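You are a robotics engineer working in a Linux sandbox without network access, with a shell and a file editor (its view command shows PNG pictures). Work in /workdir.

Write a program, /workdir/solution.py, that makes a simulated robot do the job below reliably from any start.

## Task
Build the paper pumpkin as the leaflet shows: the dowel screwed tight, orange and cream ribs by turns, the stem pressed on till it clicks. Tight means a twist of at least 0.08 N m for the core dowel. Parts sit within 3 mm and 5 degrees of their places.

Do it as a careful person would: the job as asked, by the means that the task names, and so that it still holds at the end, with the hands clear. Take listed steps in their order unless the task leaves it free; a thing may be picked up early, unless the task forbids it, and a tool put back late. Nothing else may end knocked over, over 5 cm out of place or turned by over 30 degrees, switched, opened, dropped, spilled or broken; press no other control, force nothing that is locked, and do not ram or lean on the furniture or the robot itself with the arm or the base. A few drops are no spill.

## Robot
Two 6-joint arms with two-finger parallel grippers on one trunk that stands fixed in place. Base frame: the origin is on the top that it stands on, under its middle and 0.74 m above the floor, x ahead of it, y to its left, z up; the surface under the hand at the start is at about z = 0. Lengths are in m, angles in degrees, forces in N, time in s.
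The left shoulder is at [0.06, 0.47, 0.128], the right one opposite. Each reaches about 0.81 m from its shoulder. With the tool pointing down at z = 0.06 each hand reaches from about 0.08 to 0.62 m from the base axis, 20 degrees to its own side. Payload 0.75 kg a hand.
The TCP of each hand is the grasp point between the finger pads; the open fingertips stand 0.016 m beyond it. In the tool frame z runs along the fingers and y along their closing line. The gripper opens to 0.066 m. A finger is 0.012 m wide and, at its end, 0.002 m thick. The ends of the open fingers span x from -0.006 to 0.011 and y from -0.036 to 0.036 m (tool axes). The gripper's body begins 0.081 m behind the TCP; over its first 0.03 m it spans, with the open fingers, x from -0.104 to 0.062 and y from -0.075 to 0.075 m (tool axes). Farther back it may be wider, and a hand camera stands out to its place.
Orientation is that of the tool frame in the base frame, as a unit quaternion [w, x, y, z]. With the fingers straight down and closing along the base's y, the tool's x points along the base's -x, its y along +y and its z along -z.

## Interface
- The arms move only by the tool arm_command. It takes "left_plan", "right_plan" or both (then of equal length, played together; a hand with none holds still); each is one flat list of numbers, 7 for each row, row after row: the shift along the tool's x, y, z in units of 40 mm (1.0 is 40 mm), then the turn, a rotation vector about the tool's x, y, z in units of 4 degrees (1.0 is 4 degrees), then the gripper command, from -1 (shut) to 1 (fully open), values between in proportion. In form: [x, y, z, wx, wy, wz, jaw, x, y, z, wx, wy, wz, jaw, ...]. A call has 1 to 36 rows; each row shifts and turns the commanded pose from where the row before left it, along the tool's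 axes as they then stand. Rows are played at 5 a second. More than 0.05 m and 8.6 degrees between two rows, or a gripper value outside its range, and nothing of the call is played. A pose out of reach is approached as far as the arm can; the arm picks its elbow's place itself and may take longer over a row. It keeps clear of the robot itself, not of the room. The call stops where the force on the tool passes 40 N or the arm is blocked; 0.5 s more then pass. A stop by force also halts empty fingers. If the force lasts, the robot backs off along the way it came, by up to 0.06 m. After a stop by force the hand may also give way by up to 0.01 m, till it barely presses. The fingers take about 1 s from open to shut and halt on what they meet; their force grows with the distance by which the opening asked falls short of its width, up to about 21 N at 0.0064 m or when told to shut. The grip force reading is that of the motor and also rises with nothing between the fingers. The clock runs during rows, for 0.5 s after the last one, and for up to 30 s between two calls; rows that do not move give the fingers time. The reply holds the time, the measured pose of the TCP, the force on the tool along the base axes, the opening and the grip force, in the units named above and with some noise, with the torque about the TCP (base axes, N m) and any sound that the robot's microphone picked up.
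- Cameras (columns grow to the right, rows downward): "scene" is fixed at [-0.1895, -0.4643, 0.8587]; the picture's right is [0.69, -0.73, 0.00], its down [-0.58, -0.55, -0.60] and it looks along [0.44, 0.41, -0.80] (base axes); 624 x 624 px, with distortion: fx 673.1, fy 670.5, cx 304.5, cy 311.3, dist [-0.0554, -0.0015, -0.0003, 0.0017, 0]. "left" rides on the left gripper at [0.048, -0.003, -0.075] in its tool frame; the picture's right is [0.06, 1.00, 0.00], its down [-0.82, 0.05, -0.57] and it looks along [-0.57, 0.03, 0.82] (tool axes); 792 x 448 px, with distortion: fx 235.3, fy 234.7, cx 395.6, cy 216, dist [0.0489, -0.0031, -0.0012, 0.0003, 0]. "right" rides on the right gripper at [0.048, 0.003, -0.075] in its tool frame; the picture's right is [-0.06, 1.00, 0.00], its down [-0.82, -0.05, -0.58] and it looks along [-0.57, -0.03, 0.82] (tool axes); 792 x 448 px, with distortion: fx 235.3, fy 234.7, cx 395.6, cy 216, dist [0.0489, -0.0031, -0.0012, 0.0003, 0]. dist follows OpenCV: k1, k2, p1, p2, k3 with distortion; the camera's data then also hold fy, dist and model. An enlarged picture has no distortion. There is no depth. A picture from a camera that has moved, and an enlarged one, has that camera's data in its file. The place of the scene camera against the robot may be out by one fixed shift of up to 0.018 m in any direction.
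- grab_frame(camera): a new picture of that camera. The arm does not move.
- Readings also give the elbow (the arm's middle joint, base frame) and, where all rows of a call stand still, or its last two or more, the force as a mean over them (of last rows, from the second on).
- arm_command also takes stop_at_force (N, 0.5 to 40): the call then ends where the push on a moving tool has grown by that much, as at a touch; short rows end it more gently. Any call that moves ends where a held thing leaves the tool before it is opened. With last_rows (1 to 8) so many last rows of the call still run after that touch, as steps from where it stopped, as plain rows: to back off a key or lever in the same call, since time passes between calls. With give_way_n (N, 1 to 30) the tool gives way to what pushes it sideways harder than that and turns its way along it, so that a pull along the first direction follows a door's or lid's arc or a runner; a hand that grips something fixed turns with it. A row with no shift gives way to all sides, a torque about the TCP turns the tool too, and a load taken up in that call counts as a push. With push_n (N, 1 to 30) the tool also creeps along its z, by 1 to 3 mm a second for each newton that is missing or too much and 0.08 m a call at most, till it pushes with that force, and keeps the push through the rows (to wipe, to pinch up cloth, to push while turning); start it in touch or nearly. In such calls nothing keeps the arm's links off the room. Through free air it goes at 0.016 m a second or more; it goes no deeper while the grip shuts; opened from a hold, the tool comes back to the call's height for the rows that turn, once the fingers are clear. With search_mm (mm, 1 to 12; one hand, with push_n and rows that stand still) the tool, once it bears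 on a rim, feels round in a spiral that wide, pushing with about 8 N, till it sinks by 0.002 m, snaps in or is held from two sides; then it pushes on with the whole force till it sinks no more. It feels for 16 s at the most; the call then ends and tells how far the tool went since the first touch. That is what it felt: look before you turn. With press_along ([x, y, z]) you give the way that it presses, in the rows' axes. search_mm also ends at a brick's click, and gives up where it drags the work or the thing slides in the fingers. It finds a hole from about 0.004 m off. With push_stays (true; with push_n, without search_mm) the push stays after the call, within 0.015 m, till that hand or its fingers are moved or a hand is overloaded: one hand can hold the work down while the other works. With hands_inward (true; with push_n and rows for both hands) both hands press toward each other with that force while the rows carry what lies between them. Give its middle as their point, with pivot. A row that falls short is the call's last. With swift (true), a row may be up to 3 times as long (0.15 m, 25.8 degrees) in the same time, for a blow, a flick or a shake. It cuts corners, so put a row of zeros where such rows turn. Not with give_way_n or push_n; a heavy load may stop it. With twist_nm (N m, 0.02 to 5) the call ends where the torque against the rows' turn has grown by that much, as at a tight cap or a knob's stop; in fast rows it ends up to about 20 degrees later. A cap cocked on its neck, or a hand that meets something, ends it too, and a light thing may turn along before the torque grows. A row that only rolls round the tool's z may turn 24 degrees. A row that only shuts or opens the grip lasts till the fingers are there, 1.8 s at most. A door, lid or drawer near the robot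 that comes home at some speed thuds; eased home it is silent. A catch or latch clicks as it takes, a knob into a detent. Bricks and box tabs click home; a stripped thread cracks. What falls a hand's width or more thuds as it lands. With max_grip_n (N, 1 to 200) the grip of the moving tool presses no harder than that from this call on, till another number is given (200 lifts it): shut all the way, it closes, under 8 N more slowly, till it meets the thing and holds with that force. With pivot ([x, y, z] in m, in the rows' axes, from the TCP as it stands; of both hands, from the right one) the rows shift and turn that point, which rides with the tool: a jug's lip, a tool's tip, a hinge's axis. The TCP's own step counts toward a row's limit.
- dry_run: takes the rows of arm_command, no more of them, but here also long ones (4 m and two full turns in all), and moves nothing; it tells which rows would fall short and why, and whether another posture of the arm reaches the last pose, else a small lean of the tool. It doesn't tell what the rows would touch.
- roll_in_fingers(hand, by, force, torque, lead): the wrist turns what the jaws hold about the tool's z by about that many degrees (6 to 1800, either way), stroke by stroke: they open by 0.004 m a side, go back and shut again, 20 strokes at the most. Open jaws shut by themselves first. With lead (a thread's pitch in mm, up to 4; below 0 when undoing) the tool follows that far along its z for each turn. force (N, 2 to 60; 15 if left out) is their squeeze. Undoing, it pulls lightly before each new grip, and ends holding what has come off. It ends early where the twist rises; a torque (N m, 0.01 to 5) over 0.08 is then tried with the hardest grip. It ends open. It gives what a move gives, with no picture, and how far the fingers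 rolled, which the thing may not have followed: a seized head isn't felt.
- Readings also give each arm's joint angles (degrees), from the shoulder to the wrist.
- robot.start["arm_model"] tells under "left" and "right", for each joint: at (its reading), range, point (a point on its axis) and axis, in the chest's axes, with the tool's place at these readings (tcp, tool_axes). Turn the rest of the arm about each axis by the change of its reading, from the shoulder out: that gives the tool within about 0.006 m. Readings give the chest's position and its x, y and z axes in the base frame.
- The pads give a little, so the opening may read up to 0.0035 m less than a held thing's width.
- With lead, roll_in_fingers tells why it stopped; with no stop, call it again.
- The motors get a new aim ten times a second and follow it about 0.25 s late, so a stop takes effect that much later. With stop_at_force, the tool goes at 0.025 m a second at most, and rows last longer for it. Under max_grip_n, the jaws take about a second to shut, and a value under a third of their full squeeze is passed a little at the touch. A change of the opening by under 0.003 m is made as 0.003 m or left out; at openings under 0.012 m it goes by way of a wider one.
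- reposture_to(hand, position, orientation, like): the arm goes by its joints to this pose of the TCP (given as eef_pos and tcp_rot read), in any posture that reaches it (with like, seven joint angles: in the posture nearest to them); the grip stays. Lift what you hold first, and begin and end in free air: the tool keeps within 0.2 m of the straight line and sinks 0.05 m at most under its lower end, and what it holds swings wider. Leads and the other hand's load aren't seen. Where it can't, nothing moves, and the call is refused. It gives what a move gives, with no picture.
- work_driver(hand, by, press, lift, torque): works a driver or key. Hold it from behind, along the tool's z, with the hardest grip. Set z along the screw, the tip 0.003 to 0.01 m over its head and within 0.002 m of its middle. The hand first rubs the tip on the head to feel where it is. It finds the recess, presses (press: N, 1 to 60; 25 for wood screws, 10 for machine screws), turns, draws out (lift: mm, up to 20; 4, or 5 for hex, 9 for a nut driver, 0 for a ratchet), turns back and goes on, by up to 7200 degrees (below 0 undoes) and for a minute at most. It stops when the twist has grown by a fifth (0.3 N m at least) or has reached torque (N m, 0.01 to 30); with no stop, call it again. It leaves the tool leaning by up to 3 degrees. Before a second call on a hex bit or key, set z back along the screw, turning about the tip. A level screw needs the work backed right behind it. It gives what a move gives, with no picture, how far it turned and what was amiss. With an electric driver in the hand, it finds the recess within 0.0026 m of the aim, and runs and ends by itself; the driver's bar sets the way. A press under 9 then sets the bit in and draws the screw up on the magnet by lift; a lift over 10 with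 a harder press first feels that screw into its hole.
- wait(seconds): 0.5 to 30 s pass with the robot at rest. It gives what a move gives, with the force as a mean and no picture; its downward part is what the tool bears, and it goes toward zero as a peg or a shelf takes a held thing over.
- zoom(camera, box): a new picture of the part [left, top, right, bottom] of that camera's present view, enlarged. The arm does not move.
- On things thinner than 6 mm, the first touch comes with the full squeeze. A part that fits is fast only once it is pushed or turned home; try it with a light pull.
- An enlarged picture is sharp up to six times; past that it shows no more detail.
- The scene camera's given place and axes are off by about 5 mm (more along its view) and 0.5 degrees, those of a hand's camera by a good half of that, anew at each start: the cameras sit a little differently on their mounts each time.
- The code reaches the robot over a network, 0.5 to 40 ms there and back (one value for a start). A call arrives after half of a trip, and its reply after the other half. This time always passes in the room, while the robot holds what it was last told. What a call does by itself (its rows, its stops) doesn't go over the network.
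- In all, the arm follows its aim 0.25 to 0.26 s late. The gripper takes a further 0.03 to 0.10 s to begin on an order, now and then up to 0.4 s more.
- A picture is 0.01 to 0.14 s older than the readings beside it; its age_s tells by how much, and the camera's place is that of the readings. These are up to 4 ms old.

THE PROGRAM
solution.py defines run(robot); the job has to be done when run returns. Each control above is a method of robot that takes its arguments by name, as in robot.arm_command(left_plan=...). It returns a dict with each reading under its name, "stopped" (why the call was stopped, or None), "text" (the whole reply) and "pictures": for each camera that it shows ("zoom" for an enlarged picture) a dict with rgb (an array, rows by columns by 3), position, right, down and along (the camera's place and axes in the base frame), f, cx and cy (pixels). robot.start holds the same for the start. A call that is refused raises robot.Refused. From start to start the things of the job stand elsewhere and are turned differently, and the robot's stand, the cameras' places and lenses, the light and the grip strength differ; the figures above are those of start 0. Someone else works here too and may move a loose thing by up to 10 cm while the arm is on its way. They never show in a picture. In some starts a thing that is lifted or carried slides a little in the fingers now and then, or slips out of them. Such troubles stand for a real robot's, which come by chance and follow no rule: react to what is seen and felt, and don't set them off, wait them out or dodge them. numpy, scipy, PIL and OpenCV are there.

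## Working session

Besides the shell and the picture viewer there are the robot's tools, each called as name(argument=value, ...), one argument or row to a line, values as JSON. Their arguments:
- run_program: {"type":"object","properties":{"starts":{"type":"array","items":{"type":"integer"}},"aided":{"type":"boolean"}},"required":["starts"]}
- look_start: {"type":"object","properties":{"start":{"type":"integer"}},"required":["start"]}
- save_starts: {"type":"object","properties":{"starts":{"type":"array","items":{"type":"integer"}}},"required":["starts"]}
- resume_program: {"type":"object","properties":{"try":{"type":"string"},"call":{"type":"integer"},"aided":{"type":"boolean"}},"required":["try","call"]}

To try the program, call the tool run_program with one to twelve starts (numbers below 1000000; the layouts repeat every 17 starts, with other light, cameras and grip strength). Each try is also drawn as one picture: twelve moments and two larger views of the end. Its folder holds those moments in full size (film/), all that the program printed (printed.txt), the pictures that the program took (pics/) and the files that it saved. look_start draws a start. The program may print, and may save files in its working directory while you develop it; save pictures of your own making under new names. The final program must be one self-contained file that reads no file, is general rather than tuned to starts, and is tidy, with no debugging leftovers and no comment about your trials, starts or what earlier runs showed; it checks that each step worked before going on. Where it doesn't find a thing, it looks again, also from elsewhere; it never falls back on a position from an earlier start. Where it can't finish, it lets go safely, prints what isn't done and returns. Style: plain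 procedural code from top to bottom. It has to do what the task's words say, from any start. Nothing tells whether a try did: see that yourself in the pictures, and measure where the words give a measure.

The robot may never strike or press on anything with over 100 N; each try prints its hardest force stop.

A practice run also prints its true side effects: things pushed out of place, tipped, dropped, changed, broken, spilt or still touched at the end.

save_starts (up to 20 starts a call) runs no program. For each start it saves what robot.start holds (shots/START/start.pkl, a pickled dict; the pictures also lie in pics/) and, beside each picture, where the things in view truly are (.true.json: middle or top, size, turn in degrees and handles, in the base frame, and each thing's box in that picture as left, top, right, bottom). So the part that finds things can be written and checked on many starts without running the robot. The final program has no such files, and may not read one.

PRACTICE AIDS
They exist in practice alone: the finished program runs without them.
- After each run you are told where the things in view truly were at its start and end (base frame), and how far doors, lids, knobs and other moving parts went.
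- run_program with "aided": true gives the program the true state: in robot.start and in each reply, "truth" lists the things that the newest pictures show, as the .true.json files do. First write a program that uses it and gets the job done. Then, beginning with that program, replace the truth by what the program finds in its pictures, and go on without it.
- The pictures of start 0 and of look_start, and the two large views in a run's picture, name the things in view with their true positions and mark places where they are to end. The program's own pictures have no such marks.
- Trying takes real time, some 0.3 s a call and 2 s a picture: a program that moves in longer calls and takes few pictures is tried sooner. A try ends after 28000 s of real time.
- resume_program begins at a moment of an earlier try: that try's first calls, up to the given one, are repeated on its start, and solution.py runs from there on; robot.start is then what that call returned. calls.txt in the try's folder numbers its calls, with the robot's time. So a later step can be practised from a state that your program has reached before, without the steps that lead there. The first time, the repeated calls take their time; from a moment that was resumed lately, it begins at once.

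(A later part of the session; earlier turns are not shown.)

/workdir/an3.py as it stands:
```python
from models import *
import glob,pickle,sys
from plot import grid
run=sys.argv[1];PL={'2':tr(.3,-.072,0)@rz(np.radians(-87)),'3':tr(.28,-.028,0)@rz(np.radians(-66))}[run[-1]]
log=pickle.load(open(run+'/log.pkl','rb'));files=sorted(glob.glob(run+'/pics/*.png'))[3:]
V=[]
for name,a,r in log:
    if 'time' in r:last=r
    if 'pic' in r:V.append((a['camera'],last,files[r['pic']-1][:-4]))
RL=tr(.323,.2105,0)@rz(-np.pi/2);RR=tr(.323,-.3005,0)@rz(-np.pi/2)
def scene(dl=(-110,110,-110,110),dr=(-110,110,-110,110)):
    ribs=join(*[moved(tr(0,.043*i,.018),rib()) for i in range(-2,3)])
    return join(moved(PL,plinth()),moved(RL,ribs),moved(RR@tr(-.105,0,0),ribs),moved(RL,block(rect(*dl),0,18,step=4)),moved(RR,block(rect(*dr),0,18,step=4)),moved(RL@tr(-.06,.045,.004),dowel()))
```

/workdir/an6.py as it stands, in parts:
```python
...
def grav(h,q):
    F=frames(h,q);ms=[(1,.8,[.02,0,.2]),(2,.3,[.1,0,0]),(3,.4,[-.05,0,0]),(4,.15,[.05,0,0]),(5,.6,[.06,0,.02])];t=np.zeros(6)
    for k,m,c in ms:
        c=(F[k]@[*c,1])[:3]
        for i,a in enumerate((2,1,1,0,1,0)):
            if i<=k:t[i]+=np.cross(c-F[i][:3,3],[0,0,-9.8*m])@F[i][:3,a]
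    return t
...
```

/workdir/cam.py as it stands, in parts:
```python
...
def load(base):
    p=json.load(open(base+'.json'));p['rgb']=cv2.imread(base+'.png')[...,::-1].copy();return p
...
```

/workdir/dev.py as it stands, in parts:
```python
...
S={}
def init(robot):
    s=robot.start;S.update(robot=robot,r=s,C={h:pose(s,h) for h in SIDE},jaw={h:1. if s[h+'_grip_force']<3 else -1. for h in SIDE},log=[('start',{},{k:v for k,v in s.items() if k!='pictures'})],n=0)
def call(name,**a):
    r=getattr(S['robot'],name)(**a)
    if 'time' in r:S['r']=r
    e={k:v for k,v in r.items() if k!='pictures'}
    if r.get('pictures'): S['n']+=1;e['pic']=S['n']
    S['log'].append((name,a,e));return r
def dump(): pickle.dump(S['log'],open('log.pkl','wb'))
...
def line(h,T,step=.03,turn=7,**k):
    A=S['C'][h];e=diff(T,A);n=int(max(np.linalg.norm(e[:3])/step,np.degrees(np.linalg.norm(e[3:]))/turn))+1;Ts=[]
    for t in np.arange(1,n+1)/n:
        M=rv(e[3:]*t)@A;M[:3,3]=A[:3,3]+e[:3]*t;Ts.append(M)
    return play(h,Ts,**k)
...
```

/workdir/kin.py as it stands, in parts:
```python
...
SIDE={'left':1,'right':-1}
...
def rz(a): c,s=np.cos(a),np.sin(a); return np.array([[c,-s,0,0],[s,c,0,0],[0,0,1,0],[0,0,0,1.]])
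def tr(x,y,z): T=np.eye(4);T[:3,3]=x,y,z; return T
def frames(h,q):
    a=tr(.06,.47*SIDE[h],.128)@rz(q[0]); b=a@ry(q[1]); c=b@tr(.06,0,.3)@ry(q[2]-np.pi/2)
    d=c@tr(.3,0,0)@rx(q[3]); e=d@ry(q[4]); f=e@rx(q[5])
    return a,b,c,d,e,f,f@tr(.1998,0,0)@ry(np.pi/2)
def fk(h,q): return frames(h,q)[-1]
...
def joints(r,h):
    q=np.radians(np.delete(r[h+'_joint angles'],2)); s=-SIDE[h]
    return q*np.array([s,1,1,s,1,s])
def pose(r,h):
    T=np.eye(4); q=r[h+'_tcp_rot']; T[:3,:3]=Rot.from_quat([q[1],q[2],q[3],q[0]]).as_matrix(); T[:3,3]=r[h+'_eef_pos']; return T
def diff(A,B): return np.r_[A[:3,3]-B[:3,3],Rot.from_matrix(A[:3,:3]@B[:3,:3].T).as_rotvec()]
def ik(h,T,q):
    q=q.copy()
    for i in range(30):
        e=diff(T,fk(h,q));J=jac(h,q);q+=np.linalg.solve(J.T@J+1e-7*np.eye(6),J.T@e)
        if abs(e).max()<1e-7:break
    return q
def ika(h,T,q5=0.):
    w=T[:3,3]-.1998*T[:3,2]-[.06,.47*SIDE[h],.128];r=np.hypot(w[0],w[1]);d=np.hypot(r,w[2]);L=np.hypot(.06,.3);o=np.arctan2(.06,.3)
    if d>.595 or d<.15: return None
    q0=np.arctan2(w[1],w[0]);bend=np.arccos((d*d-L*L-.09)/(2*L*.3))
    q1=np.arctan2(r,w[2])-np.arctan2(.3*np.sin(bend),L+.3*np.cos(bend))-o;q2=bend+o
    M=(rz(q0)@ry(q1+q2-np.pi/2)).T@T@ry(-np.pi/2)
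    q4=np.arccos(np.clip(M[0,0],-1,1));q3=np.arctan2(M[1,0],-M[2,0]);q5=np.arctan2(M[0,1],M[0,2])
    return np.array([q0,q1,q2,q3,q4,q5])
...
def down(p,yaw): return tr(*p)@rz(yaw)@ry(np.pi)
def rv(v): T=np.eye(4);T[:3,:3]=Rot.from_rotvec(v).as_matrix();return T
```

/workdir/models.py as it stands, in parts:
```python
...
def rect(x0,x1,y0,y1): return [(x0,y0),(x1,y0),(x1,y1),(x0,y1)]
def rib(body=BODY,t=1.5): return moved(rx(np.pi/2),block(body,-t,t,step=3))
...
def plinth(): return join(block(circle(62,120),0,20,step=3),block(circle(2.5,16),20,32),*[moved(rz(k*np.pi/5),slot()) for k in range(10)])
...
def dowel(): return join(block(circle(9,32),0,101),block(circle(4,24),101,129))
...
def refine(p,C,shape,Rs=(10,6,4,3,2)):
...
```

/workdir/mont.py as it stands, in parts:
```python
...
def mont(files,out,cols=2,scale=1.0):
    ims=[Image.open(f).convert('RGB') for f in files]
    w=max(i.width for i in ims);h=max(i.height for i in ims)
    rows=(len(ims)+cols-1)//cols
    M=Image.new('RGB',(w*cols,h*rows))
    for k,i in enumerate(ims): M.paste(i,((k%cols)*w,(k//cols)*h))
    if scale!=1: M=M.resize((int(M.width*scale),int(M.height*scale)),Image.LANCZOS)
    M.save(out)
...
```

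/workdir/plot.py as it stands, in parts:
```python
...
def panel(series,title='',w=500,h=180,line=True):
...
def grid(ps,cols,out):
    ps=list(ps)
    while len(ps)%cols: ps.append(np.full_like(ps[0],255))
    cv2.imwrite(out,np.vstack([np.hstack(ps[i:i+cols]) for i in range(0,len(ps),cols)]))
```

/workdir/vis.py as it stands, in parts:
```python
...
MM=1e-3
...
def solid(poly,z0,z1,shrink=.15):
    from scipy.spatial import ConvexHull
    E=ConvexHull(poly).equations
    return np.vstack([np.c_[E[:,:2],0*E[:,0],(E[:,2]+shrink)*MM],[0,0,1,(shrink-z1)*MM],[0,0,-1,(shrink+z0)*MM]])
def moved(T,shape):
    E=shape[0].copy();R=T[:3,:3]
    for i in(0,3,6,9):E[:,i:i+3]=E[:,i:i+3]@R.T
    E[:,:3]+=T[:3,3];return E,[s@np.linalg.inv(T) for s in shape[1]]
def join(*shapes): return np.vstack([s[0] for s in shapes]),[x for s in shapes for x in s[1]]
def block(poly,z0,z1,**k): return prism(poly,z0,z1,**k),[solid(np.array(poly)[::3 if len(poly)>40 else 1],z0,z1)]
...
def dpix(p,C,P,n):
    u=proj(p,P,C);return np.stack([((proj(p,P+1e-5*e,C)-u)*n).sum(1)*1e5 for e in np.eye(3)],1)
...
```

View /workdir/v/a.png

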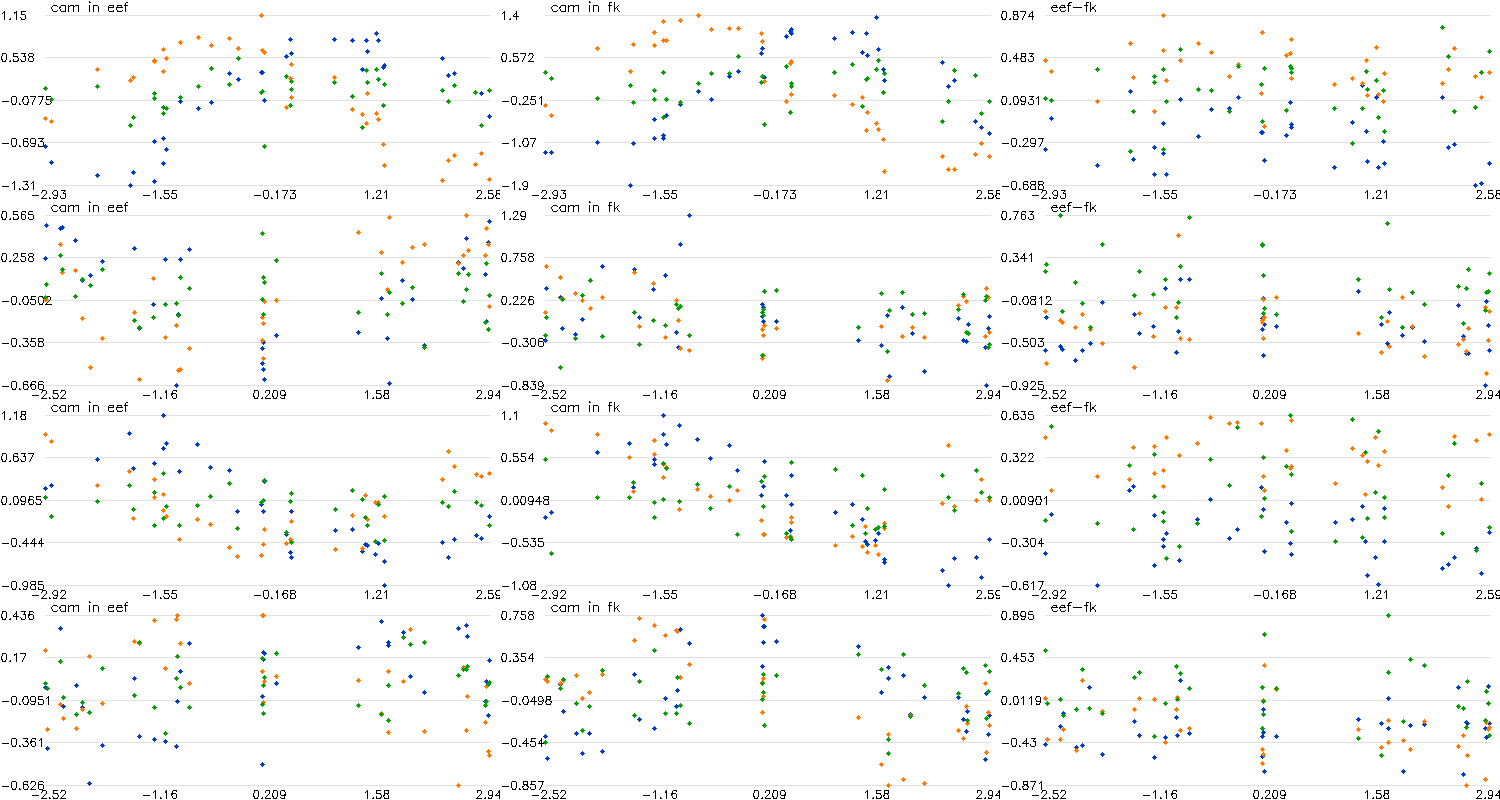

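```bash
cd /workdir; cat > an8.py <<'E'
import os;os.environ['OPENBLAS_NUM_THREADS']='1'
from models import *
import pickle
from scipy.optimize import least_squares
def X6(x): return tr(*x[:3])@rv(x[3:])
exec(open('an6.py').read().split("def X6")[1].split('G={')[0].join(['def X6','']))
data=[]
for run in('runs/005_start2','runs/005_start3'):
  out,_=pickle.load(open(run+'/fit.pkl','rb'))
  for h in SIDE:
    X=[x for x in out if x[0]==h and x[5]['q']>.4][:37]
    Ms=[np.linalg.inv(pose(x[1],h))@x[3] for x in X];M=tr(*np.mean([m[:3,3] for m in Ms],0));M[:3,:3]=Rot.from_matrix([m[:3,:3] for m in Ms]).mean().as_matrix()
    data.append((h,[(ik(h,pose(r,h),joints(r,h)),C@np.linalg.inv(M)) for _,r,f,C0,C,m in X]))
pickle.dump(data,open('v/caldata.pkl','wb'))
Wt=np.array([1e3,1e3,1e3,300,300,300])
def feats(h,q,off):
    F=frames(h,q+off);p=F[-1][:3,3];J=jac(h,q+off);g=grav(h,q);o={}
    tw=lambda T:(np.r_[T[:3,:3],np.zeros((3,3))],np.r_[np.cross(T[:3,:3].T,p-T[:3,3]).T,T[:3,:3]])
    o['off']=J;o['mount']=np.hstack(tw(F[-1]))
    for i,T in enumerate([tr(.06,.47*SIDE[h],0)]+list(F[:5])):
        o[f't{i}'],o[f'r{i}']=tw(T);o[f'rtcp{i}']=np.r_[np.zeros((3,3)),T[:3,:3]]
    for i in range(6):
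        o[f'gain{i}']=J[:,[i]]*q[i];o[f'sin{i}']=J[:,[i]]*[np.sin(q[i]),np.cos(q[i])];o[f'sin2{i}']=J[:,[i]]*[np.sin(2*q[i]),np.cos(2*q[i])]
        if i:o[f'g{i}']=J[:,[i]]*g[i];o[f'sg{i}']=J[:,[i]]*np.tanh(g[i]/.05)
    o['offr']=J*np.c_[[0,0,0,1,1,1]]
    return o
L=[]
for h,D in data:
    f=lambda x:np.array([diff(T,fk(h,q+x[:6])@X6(x[6:]))*Wt for q,T in D])
    s=least_squares(lambda x:np.r_[f(x).ravel(),x*np.r_[[1]*11,100]],np.zeros(12)+1e-6);print(s.x*1e3)
    Fs=[feats(h,q,s.x[:6]) for q,T in D];L.append((f(s.x).ravel(),{k:np.vstack([F[k]*Wt[:,None] for F in Fs]) for k in Fs[0]}))
def fit(names):
    o=[]
    for y,F in L:
        A=np.hstack([F[k] for k in names]);w=np.ones(len(y))
        for _ in range(4):
            x=np.linalg.solve(A.T@(A*w[:,None])+10*np.eye(A.shape[1]),A.T@(w*y));r=y-A@x;w=1/(1+(r/(4*np.median(abs(r))))**2)
        o.append((np.mean(abs(r))*1.25,x,r))
    return o
names=['off','mount']
for it in range(9):
    sc=sorted([(sum(np.log(a[0]) for a in fit(names+[k]))+.03*L[0][1][k].shape[1],k) for k in L[0][1] if k not in names]);names.append(sc[0][1]);print([(k,round(float(s),2)) for s,k in sc[:4]],np.array([a[0] for a in fit(names)]))
for a in fit(names):
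    i=0;s=''
    for k in names:n=L[0][1][k].shape[1];s+=f'{k}{(a[1][i:i+n]*1e3).round(1)} ';i+=n
    print(s)
E
python3 an8.py
```

```text
[-12.91  17.45 -19.78  54.5   31.32  30.03   2.5   -2.07  -3.63  -3.77   0.72   0.  ]
[  54.23   23.37  -19.06 -137.96   11.87  -31.35    0.25    2.42    0.7    -0.24   -9.88   -0.  ]
[ 22.12   6.99 -10.65 -20.6   38.04 -28.75   3.53   0.07  -5.59  -1.74   3.09  -0.  ]
[  20.07    3.97   -0.68  -47.77   -5.32 -112.32   -0.36    1.75   -1.21    1.06   -6.55   -0.01]
[('t0', -2.56), ('t3', -1.54), ('t1', -1.53), ('r0', -1.42)] [0.35 1.   0.35 0.58]
[('r0', -3.19), ('rtcp0', -3.08), ('rtcp3', -2.96), ('rtcp1', -2.9)] [0.29 0.71 0.34 0.53]
[('gain4', -3.35), ('sin4', -3.35), ('sin24', -3.34), ('sg4', -3.3)] [0.29 0.66 0.34 0.52]
[('g1', -3.39), ('sin21', -3.38), ('gain1', -3.38), ('sin1', -3.38)] [0.28 0.66 0.34 0.52]
[('gain1', -3.43), ('gain3', -3.43), ('gain0', -3.41), ('sin3', -3.41)] [0.28 0.66 0.33 0.52]
[('gain3', -3.46), ('sin24', -3.45), ('rtcp2', -3.45), ('sin3', -3.45)] [0.28 0.65 0.33 0.51]
[('sin25', -3.49), ('rtcp2', -3.48), ('gain5', -3.48), ('g2', -3.48)] [0.27 0.65 0.32 0.5 ]
[('rtcp2', -3.55), ('g2', -3.54), ('sin24', -3.53), ('gain2', -3.53)] [0.27 0.62 0.32 0.5 ]
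[('g2', -3.62), ('sin24', -3.62), ('g5', -3.61), ('sg5', -3.61)] [0.27 0.61 0.32 0.5 ]
off[-1.4  7.1  7.7 -4.  -3.5 -1.9] mount[ 0.  -0.2 -0.   0.1 -0.2 -1.9] t0[ 4.4 -0.8  0.5] r0[ 3.4 -3.8 -1.4] gain4[1.1] g1[-3.6] gain1[17.] gain3[0.9] sin25[-0.5 -0.3] rtcp2[-0.6 -2.4 -0.8] g2[1.7] 
off[ -8.  -34.4  36.1   9.8 -16.5  -5.2] mount[ 0.2  0.2 -1.9  1.5  0.1 -5.2] t0[ 3.   5.5 -3.2] r0[-11.1 -10.5  -8. ] gain4[7.5] g1[2.7] gain1[-15.6] gain3[4.3] sin25[ 1.  -0.5] rtcp2[3.4 3.8 3.9] g2[-4.2] 
off[-8.8 11.1  4.   0.8 -2.5 -8.6] mount[-0.2 -0.5  0.4 -0.2  0.8 -8.6] t0[7.6 2.2 1. ] r0[-1.6  0.1 -8.8] gain4[0.6] g1[-3.8] gain1[19.] gain3[-0.6] sin25[-0.2 -0.6] rtcp2[-0.4 -2.5 -0.3] g2[2.3] 
off[ -3.8 -19.2  16.6   2.6  -8.   -2.5] mount[ 0.   0.1 -1.8  0.6 -0.  -2.5] t0[-0.6  2.  -2.3] r0[-7.2  2.  -3.8] gain4[4.1] g1[1.5] gain1[-9.6] gain3[6.3] sin25[ 0.8 -0.1] rtcp2[0.1 2.3 2.1] g2[-3.1] 
```

```bash
cd /workdir; cat > an9.py <<'E'
import os;os.environ['OPENBLAS_NUM_THREADS']='1'
from an3 import *
cv2.setNumThreads(1)
out,mask=pickle.load(open(run+'/fit.pkl','rb'))
P0=dict(px=0,py=0,pa=0,lx=0,ly=0,la=0,rx=0,ry=0,ra=0,l0=-110,l1=110,l2=-110,l3=110,r0=-110,r1=110,r2=-110,r3=110,dx=-60,dy=45,zs=100,zo=0,xs=100,ph=20,dh=101)
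import vis
def scn(P):
    g=lambda a:tr(P[a+'x']*MM,P[a+'y']*MM,0)@rz(P[a+'a']*.01)
    ribs=join(*[moved(tr(0,.043*i,.018+P['zo']*MM),rib()) for i in range(-2,3)])
    ribs[0][:,2]=.018+(ribs[0][:,2]-.018)*P['zs']/100;ribs[0][:,0]=.05+(ribs[0][:,0]-.05)*P['xs']/100
    def board(a):
        b=block(rect(-110,110,-110,110),0,18,step=4);b[0][:,0]=np.interp(b[0][:,0],[-.11,.11],[P[a+'0']*MM,P[a+'1']*MM]);b[0][:,1]=np.interp(b[0][:,1],[-.11,.11],[P[a+'2']*MM,P[a+'3']*MM]);return b[0],[solid(rect(*[P[a+str(i)] for i in range(4)]),0,18)]
    return join(moved(PL@g('p')@tr(0,0,(P['ph']-20)*MM),plinth()),moved(RL@g('l'),join(ribs,board('l'),moved(tr(P['dx']*MM,P['dy']*MM,.004+(P['dh']-101)*MM),dowel()))),moved(RR@g('r'),join(moved(tr(-.105,0,0),ribs),board('r'))))
P=dict(P0);keys=list(P)
for it in range(4):
    sh=scn(P);dP=np.stack([(scn({**P,k:P[k]+.01})[0][:,:3]-sh[0][:,:3])/.01 for k in keys],2);HH=np.eye(len(keys))*20;bb=np.zeros(len(keys))
    for i,(h,r,f,C0,C,m) in enumerate(out):
        p=load(f);p['mask']=mask[h];C,m=refine(p,C,sh,[(8,),(5,),(3,),(3,2)][it]);out[i]=(h,r,f,C0,C,m)
        if i%48>36:continue
        X=sh[0][m['k'],:3];g=dpix(p,C,X,m['n']);Jc=-np.c_[g,np.cross(X-C[:3,3],g)];Jp=np.einsum('ni,nik->nk',g,dP[m['k']]);w=m['w'][:,None]
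        Jp=Jp-Jc@np.linalg.solve(Jc.T@(Jc*w),Jc.T@(Jp*w));HH+=Jp.T@(Jp*w);bb+=Jp.T@(m['w']*m['r'])
    x=np.linalg.solve(HH,bb)
    for k,v in zip(keys,x):P[k]+=v*1.2
print({k:round(float(v),2) for k,v in P.items()},np.mean([x[5]['q'] for x in out]))
pickle.dump((out,mask),open(run+'/fit.pkl','wb'))
E
python3 an9.py runs/005_start2 > v/l2 & python3 an9.py runs/005_start3; wait; cat v/l2; sed -i 's/range(9)/range(4)/' an8.py; python3 an8.py
```

```text
{'px': -0.28, 'py': -0.23, 'pa': -0.18, 'lx': -0.56, 'ly': 0.12, 'la': -0.01, 'rx': 0.72, 'ry': 0.21, 'ra': -0.02, 'l0': -109.85, 'l1': 110.17, 'l2': -110.14, 'l3': 109.92, 'r0': -110.93, 'r1': 109.05, 'r2': -110.16, 'r3': 110.04, 'dx': -60.01, 'dy': 44.94, 'zs': 100.16, 'zo': 0.11, 'xs': 99.24, 'ph': 19.69, 'dh': 100.58} 0.744956137767525
{'px': -0.05, 'py': -0.26, 'pa': -0.79, 'lx': -0.59, 'ly': -0.02, 'la': 0.04, 'rx': 0.62, 'ry': 0.29, 'ra': 0.02, 'l0': -109.75, 'l1': 110.09, 'l2': -110.12, 'l3': 109.92, 'r0': -110.93, 'r1': 109.37, 'r2': -110.24, 'r3': 110.07, 'dx': -59.93, 'dy': 44.93, 'zs': 100.31, 'zo': -0.07, 'xs': 99.24, 'ph': 19.79, 'dh': 100.49} 0.7026857240538642
[-11.72  15.65 -17.62  53.64  30.47  30.69   2.44  -2.05  -3.63  -3.56   1.     0.  ]
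[  52.87   22.61  -18.45 -136.66   10.98  -33.47    0.18    2.34    0.57   -0.38   -9.14   -0.  ]
[ 23.35   5.84  -9.08 -21.32  37.42 -27.54   3.5    0.08  -5.69  -1.65   3.37  -0.  ]
[  17.73    1.93    0.86  -45.64   -6.44 -114.94   -0.48    1.65   -1.08    0.92   -5.63   -0.01]
[('t0', -3.51), ('t1', -2.35), ('t3', -2.32), ('r0', -2.1)] [0.33 0.78 0.32 0.33]
[('r0', -4.25), ('rtcp0', -4.08), ('rtcp3', -3.88), ('t4', -3.84)] [0.29 0.45 0.3  0.33]
[('gain4', -4.39), ('g4', -4.37), ('sg4', -4.37), ('g1', -4.36)] [0.29 0.42 0.3  0.32]
[('g1', -4.45), ('t3', -4.44), ('gain1', -4.44), ('sin21', -4.44)] [0.28 0.42 0.3  0.32]
off[-2.3 -6.4 11.5 -3.2 -2.5 -2.4] mount[ 0.  -0.2  0.   0.1 -0.1 -2.4] t0[ 4.4 -0.4 -0. ] r0[ 1.8 -3.  -2.3] gain4[0.5] g1[-0.4] 
off[ -5.9 -15.9  20.3   9.9 -11.1  -5.4] mount[ 0.1  0.2 -0.7  1.3 -0.2 -5.4] t0[ 3.8  5.  -1.2] r0[ -6.1 -10.7  -5.9] gain4[5.4] g1[0.] 
off[-9.7 -5.2  9.8  1.3 -2.  -9.3] mount[-0.3 -0.5  0.5 -0.3  0.8 -9.3] t0[7.5 3.1 0.6] r0[-1.5  1.4 -9.7] gain4[-0.1] g1[-0.3] 
off[-2.1 -5.7  5.9  1.2 -3.2 -2. ] mount[-0.   0.1 -0.3  0.3  0.2 -2. ] t0[ 0.   1.8 -0. ] r0[-2.3  0.1 -2.1] gain4[1.2] g1[-0.1] 
```

```bash
cd /workdir
cat > an10.py <<'E'
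from kin import *
from plot import *
import pickle
exec(open('an6.py').read().split("def X6")[1].split('G={')[0].join(['def X6','']))
ps=[]
for run in('runs/005_start2','runs/005_start3'):
  log=pickle.load(open(run+'/log.pkl','rb'))
  for h in SIDE:
    C=pose(log[0][2],h);D=[];pq=joints(log[0][2],h)
    for n,a,r in log[1:]:
        if h+'_plan' not in a:continue
        for row in np.reshape(a[h+'_plan'],(-1,7)):C=C@tr(*row[:3]*.04)@rv(np.radians(row[3:6]*4))
        q=ik(h,pose(r,h),joints(r,h));qc=ik(h,C,q);D.append([np.degrees(qc-q),np.degrees(q-pq),grav(h,q),np.degrees(q-pq)/(len(a[h+'_plan'])/7-1)*5]);pq=q
    D=np.array(D)
    for i in range(6):
        k=2 if i in(1,2,3,4) else 3
        ps.append(panel([(D[m,k,i],D[m,0,i]) for m in(D[:,1,i]>1,D[:,1,i]<-1)],f'{h} lag{i} vs '+('grav' if k==2 else 'vel'),300,190,line=False))
grid(ps,6,'v/a.png')
E
python3 an10.py
```

```text
(no output)
```

View /workdir/v/a.png

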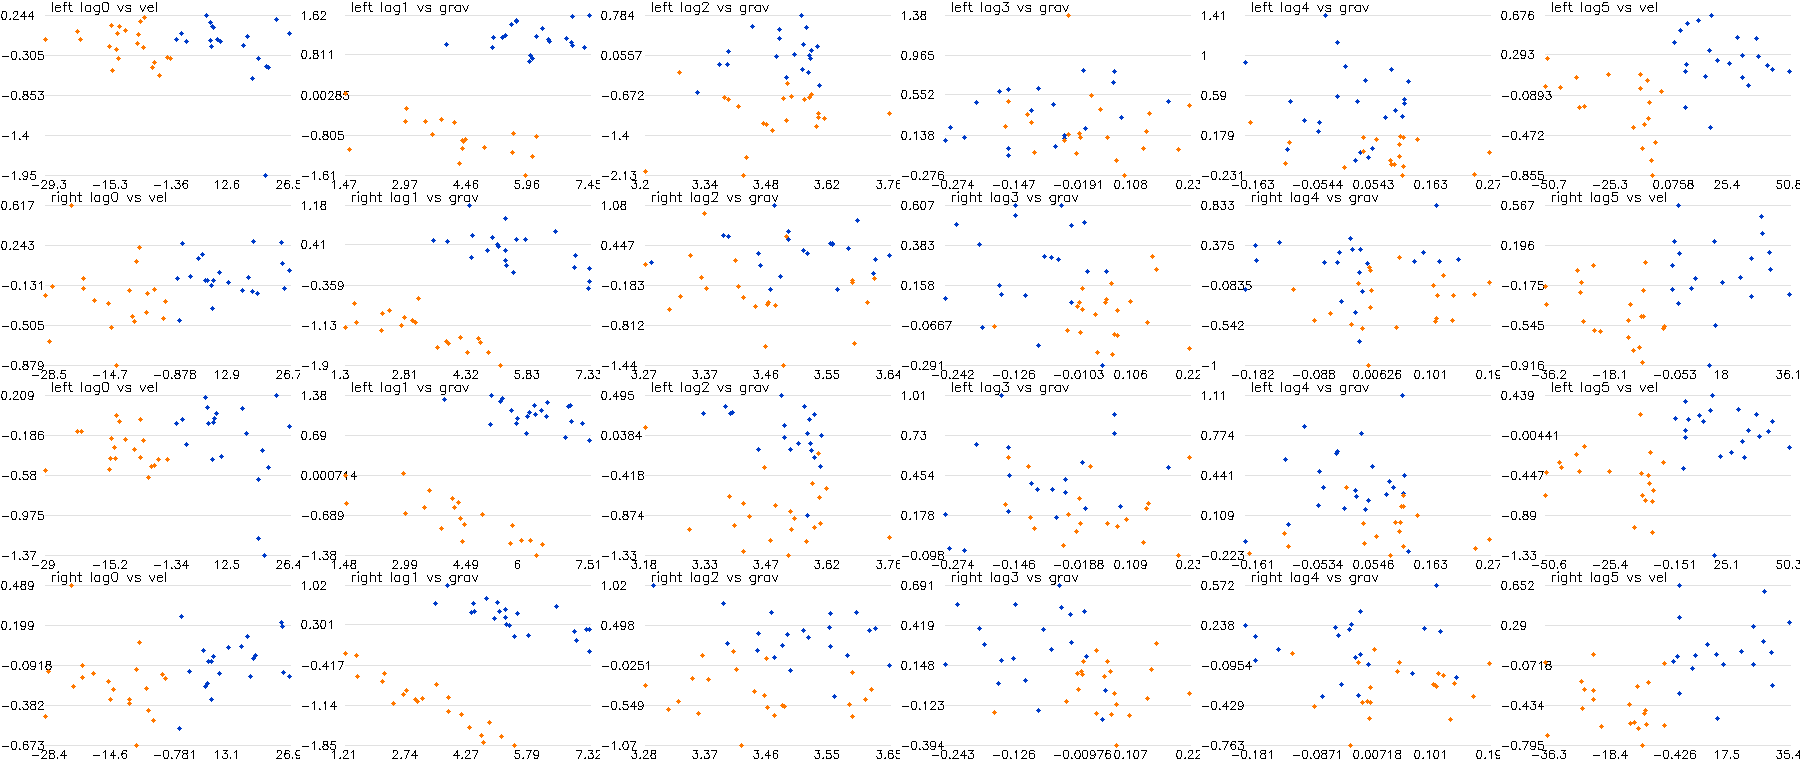

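```bash
cd /workdir; cat > solution.py <<'E'
import sys;sys.path.insert(0,'/workdir')
from dev import *
def run(robot):
    init(robot)
    T0={'left':down([.23,.0,.14],0),'right':down([.3,-.3,.2],0)};q0={h:ika(h,T0[h]) for h in SIDE};out=[]
    for h in SIDE: line(h,T0[h],.01)
    def go(us):
        a={}
        for h in SIDE:
            rows=[]
            for u in us:
                T=fk(h,q0[h]+np.radians(u));D=np.linalg.inv(S['C'][h])@T;rows+=[*D[:3,3]/.04,*np.degrees(Rot.from_matrix(D[:3,:3]).as_rotvec())/4,1];S['C'][h]=T
            a[h+'_plan']=[float(x) for x in rows]
        r=call('arm_command',**a);out.append((us[-1],{h:np.degrees(ik(h,pose(r,h),q0[h])-q0[h]) for h in SIDE},r))
    d=np.array([.6,1,-1,.6,.7,.6]);x=0
    for st,n in((.3,6),(.05,10),(0,4),(-.15,22),(0,4),(.15,20),(-.6,5),(.6,4)):
        for i in range(n): x+=st;go([d*x])
    for i in range(3): go([d*x]*25)
    for k in range(6):
        x+=.3*(1 if k<3 else -1);go([d*(x+a) for a in(1.6,1.6,-1.4,-1.4,1.2,1.2,-1.1,-1.1,1,1,-.9,-.9,.7,.7,-.5,-.5,0,0)])
    for s in(1,-1,1,-1):
        go([d*(x+s*3*t) for t in np.linspace(.1,1,10)]);x+=3*s;go([d*x]);go([d*x])
    pickle.dump(out,open('st.pkl','wb'))
E
```

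```text
(no output)
```

run_program(
  starts=[3],
)

```text
start 3: the program ran to its end; ended at 116 s after 98 calls; force stops 0; side effects: none; picture: runs/007_start3/film.png
truly, at the start (base frame, m): pumpkin plinth middle [0.28, -0.028, 0.016], turned -66.0 degrees; orange pumpkin rib middle [0.237, 0.158, 0.062], turned -90.0 degrees; cream pumpkin rib middle [0.237, -0.248, 0.062], turned -90.0 degrees; orange pumpkin rib middle [0.28, 0.158, 0.062], turned -90.0 degrees; cream pumpkin rib middle [0.28, -0.248, 0.062], turned -90.0 degrees; orange pumpkin rib middle [0.323, 0.158, 0.062], turned -90.0 degrees; cream pumpkin rib middle [0.323, -0.248, 0.062], turned -90.0 degrees; orange pumpkin rib middle [0.366, 0.158, 0.062], turned -90.0 degrees; cream pumpkin rib middle [0.366, -0.248, 0.062], turned -90.0 degrees; orange pumpkin rib middle [0.409, 0.158, 0.062], turned -90.0 degrees; cream pumpkin rib middle [0.409, -0.248, 0.062], turned -90.0 degrees; pumpkin crown middle [0.402, 0.326, 0.018], turned 22.0 degrees; pumpkin leaf middle [0.205, -0.38, 0.014], turned -53.0 degrees; pumpkin leaf middle [0.323, -0.353, 0.022], turned -90.0 degrees; core dowel middle [0.368, 0.27, 0.07], turned 90.0 degrees; pumpkin stem middle [0.396, -0.428, 0.017], turned 126.0 degrees
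truly, at the end (base frame, m): pumpkin plinth middle [0.28, -0.028, 0.016], turned -66.0 degrees; orange pumpkin rib middle [0.237, 0.158, 0.062], turned -90.0 degrees; cream pumpkin rib middle [0.237, -0.248, 0.062], turned -90.0 degrees; orange pumpkin rib middle [0.28, 0.158, 0.062], turned -90.0 degrees; cream pumpkin rib middle [0.28, -0.248, 0.062], turned -90.0 degrees; orange pumpkin rib middle [0.323, 0.158, 0.062], turned -90.0 degrees; cream pumpkin rib middle [0.323, -0.248, 0.062], turned -90.0 degrees; orange pumpkin rib middle [0.366, 0.158, 0.062], turned -90.0 degrees; cream pumpkin rib middle [0.366, -0.248, 0.062], turned -90.0 degrees; orange pumpkin rib middle [0.409, 0.158, 0.062], turned -90.0 degrees; cream pumpkin rib middle [0.409, -0.248, 0.062], turned -90.0 degrees; pumpkin crown middle [0.402, 0.326, 0.018], turned 22.0 degrees; pumpkin leaf middle [0.205, -0.38, 0.014], turned -53.0 degrees; pumpkin leaf middle [0.323, -0.353, 0.022], turned -90.0 degrees; core dowel middle [0.368, 0.27, 0.07], turned 90.0 degrees; pumpkin stem middle [0.396, -0.428, 0.017], turned 126.0 degrees
```

```bash
cd /workdir; rm v/a.png; python3 - <<'E'
from plot import *
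import pickle
o=pickle.load(open('runs/007_start3/st.pkl','rb'));U=np.array([a[0] for a in o]);Q={h:np.array([a[1][h] for a in o]) for h in('left','right')}
ps=[]
for i in range(6): ps+=[panel([Q['left'][:,i],Q['right'][:,i],U[:,i]],f'q{i}',850,190),panel([U[:,i]-Q['left'][:,i],U[:,i]-Q['right'][:,i]],'lag',850,190)]
grid(ps,2,'v/a.png')
E
```

```text
(no output)
```

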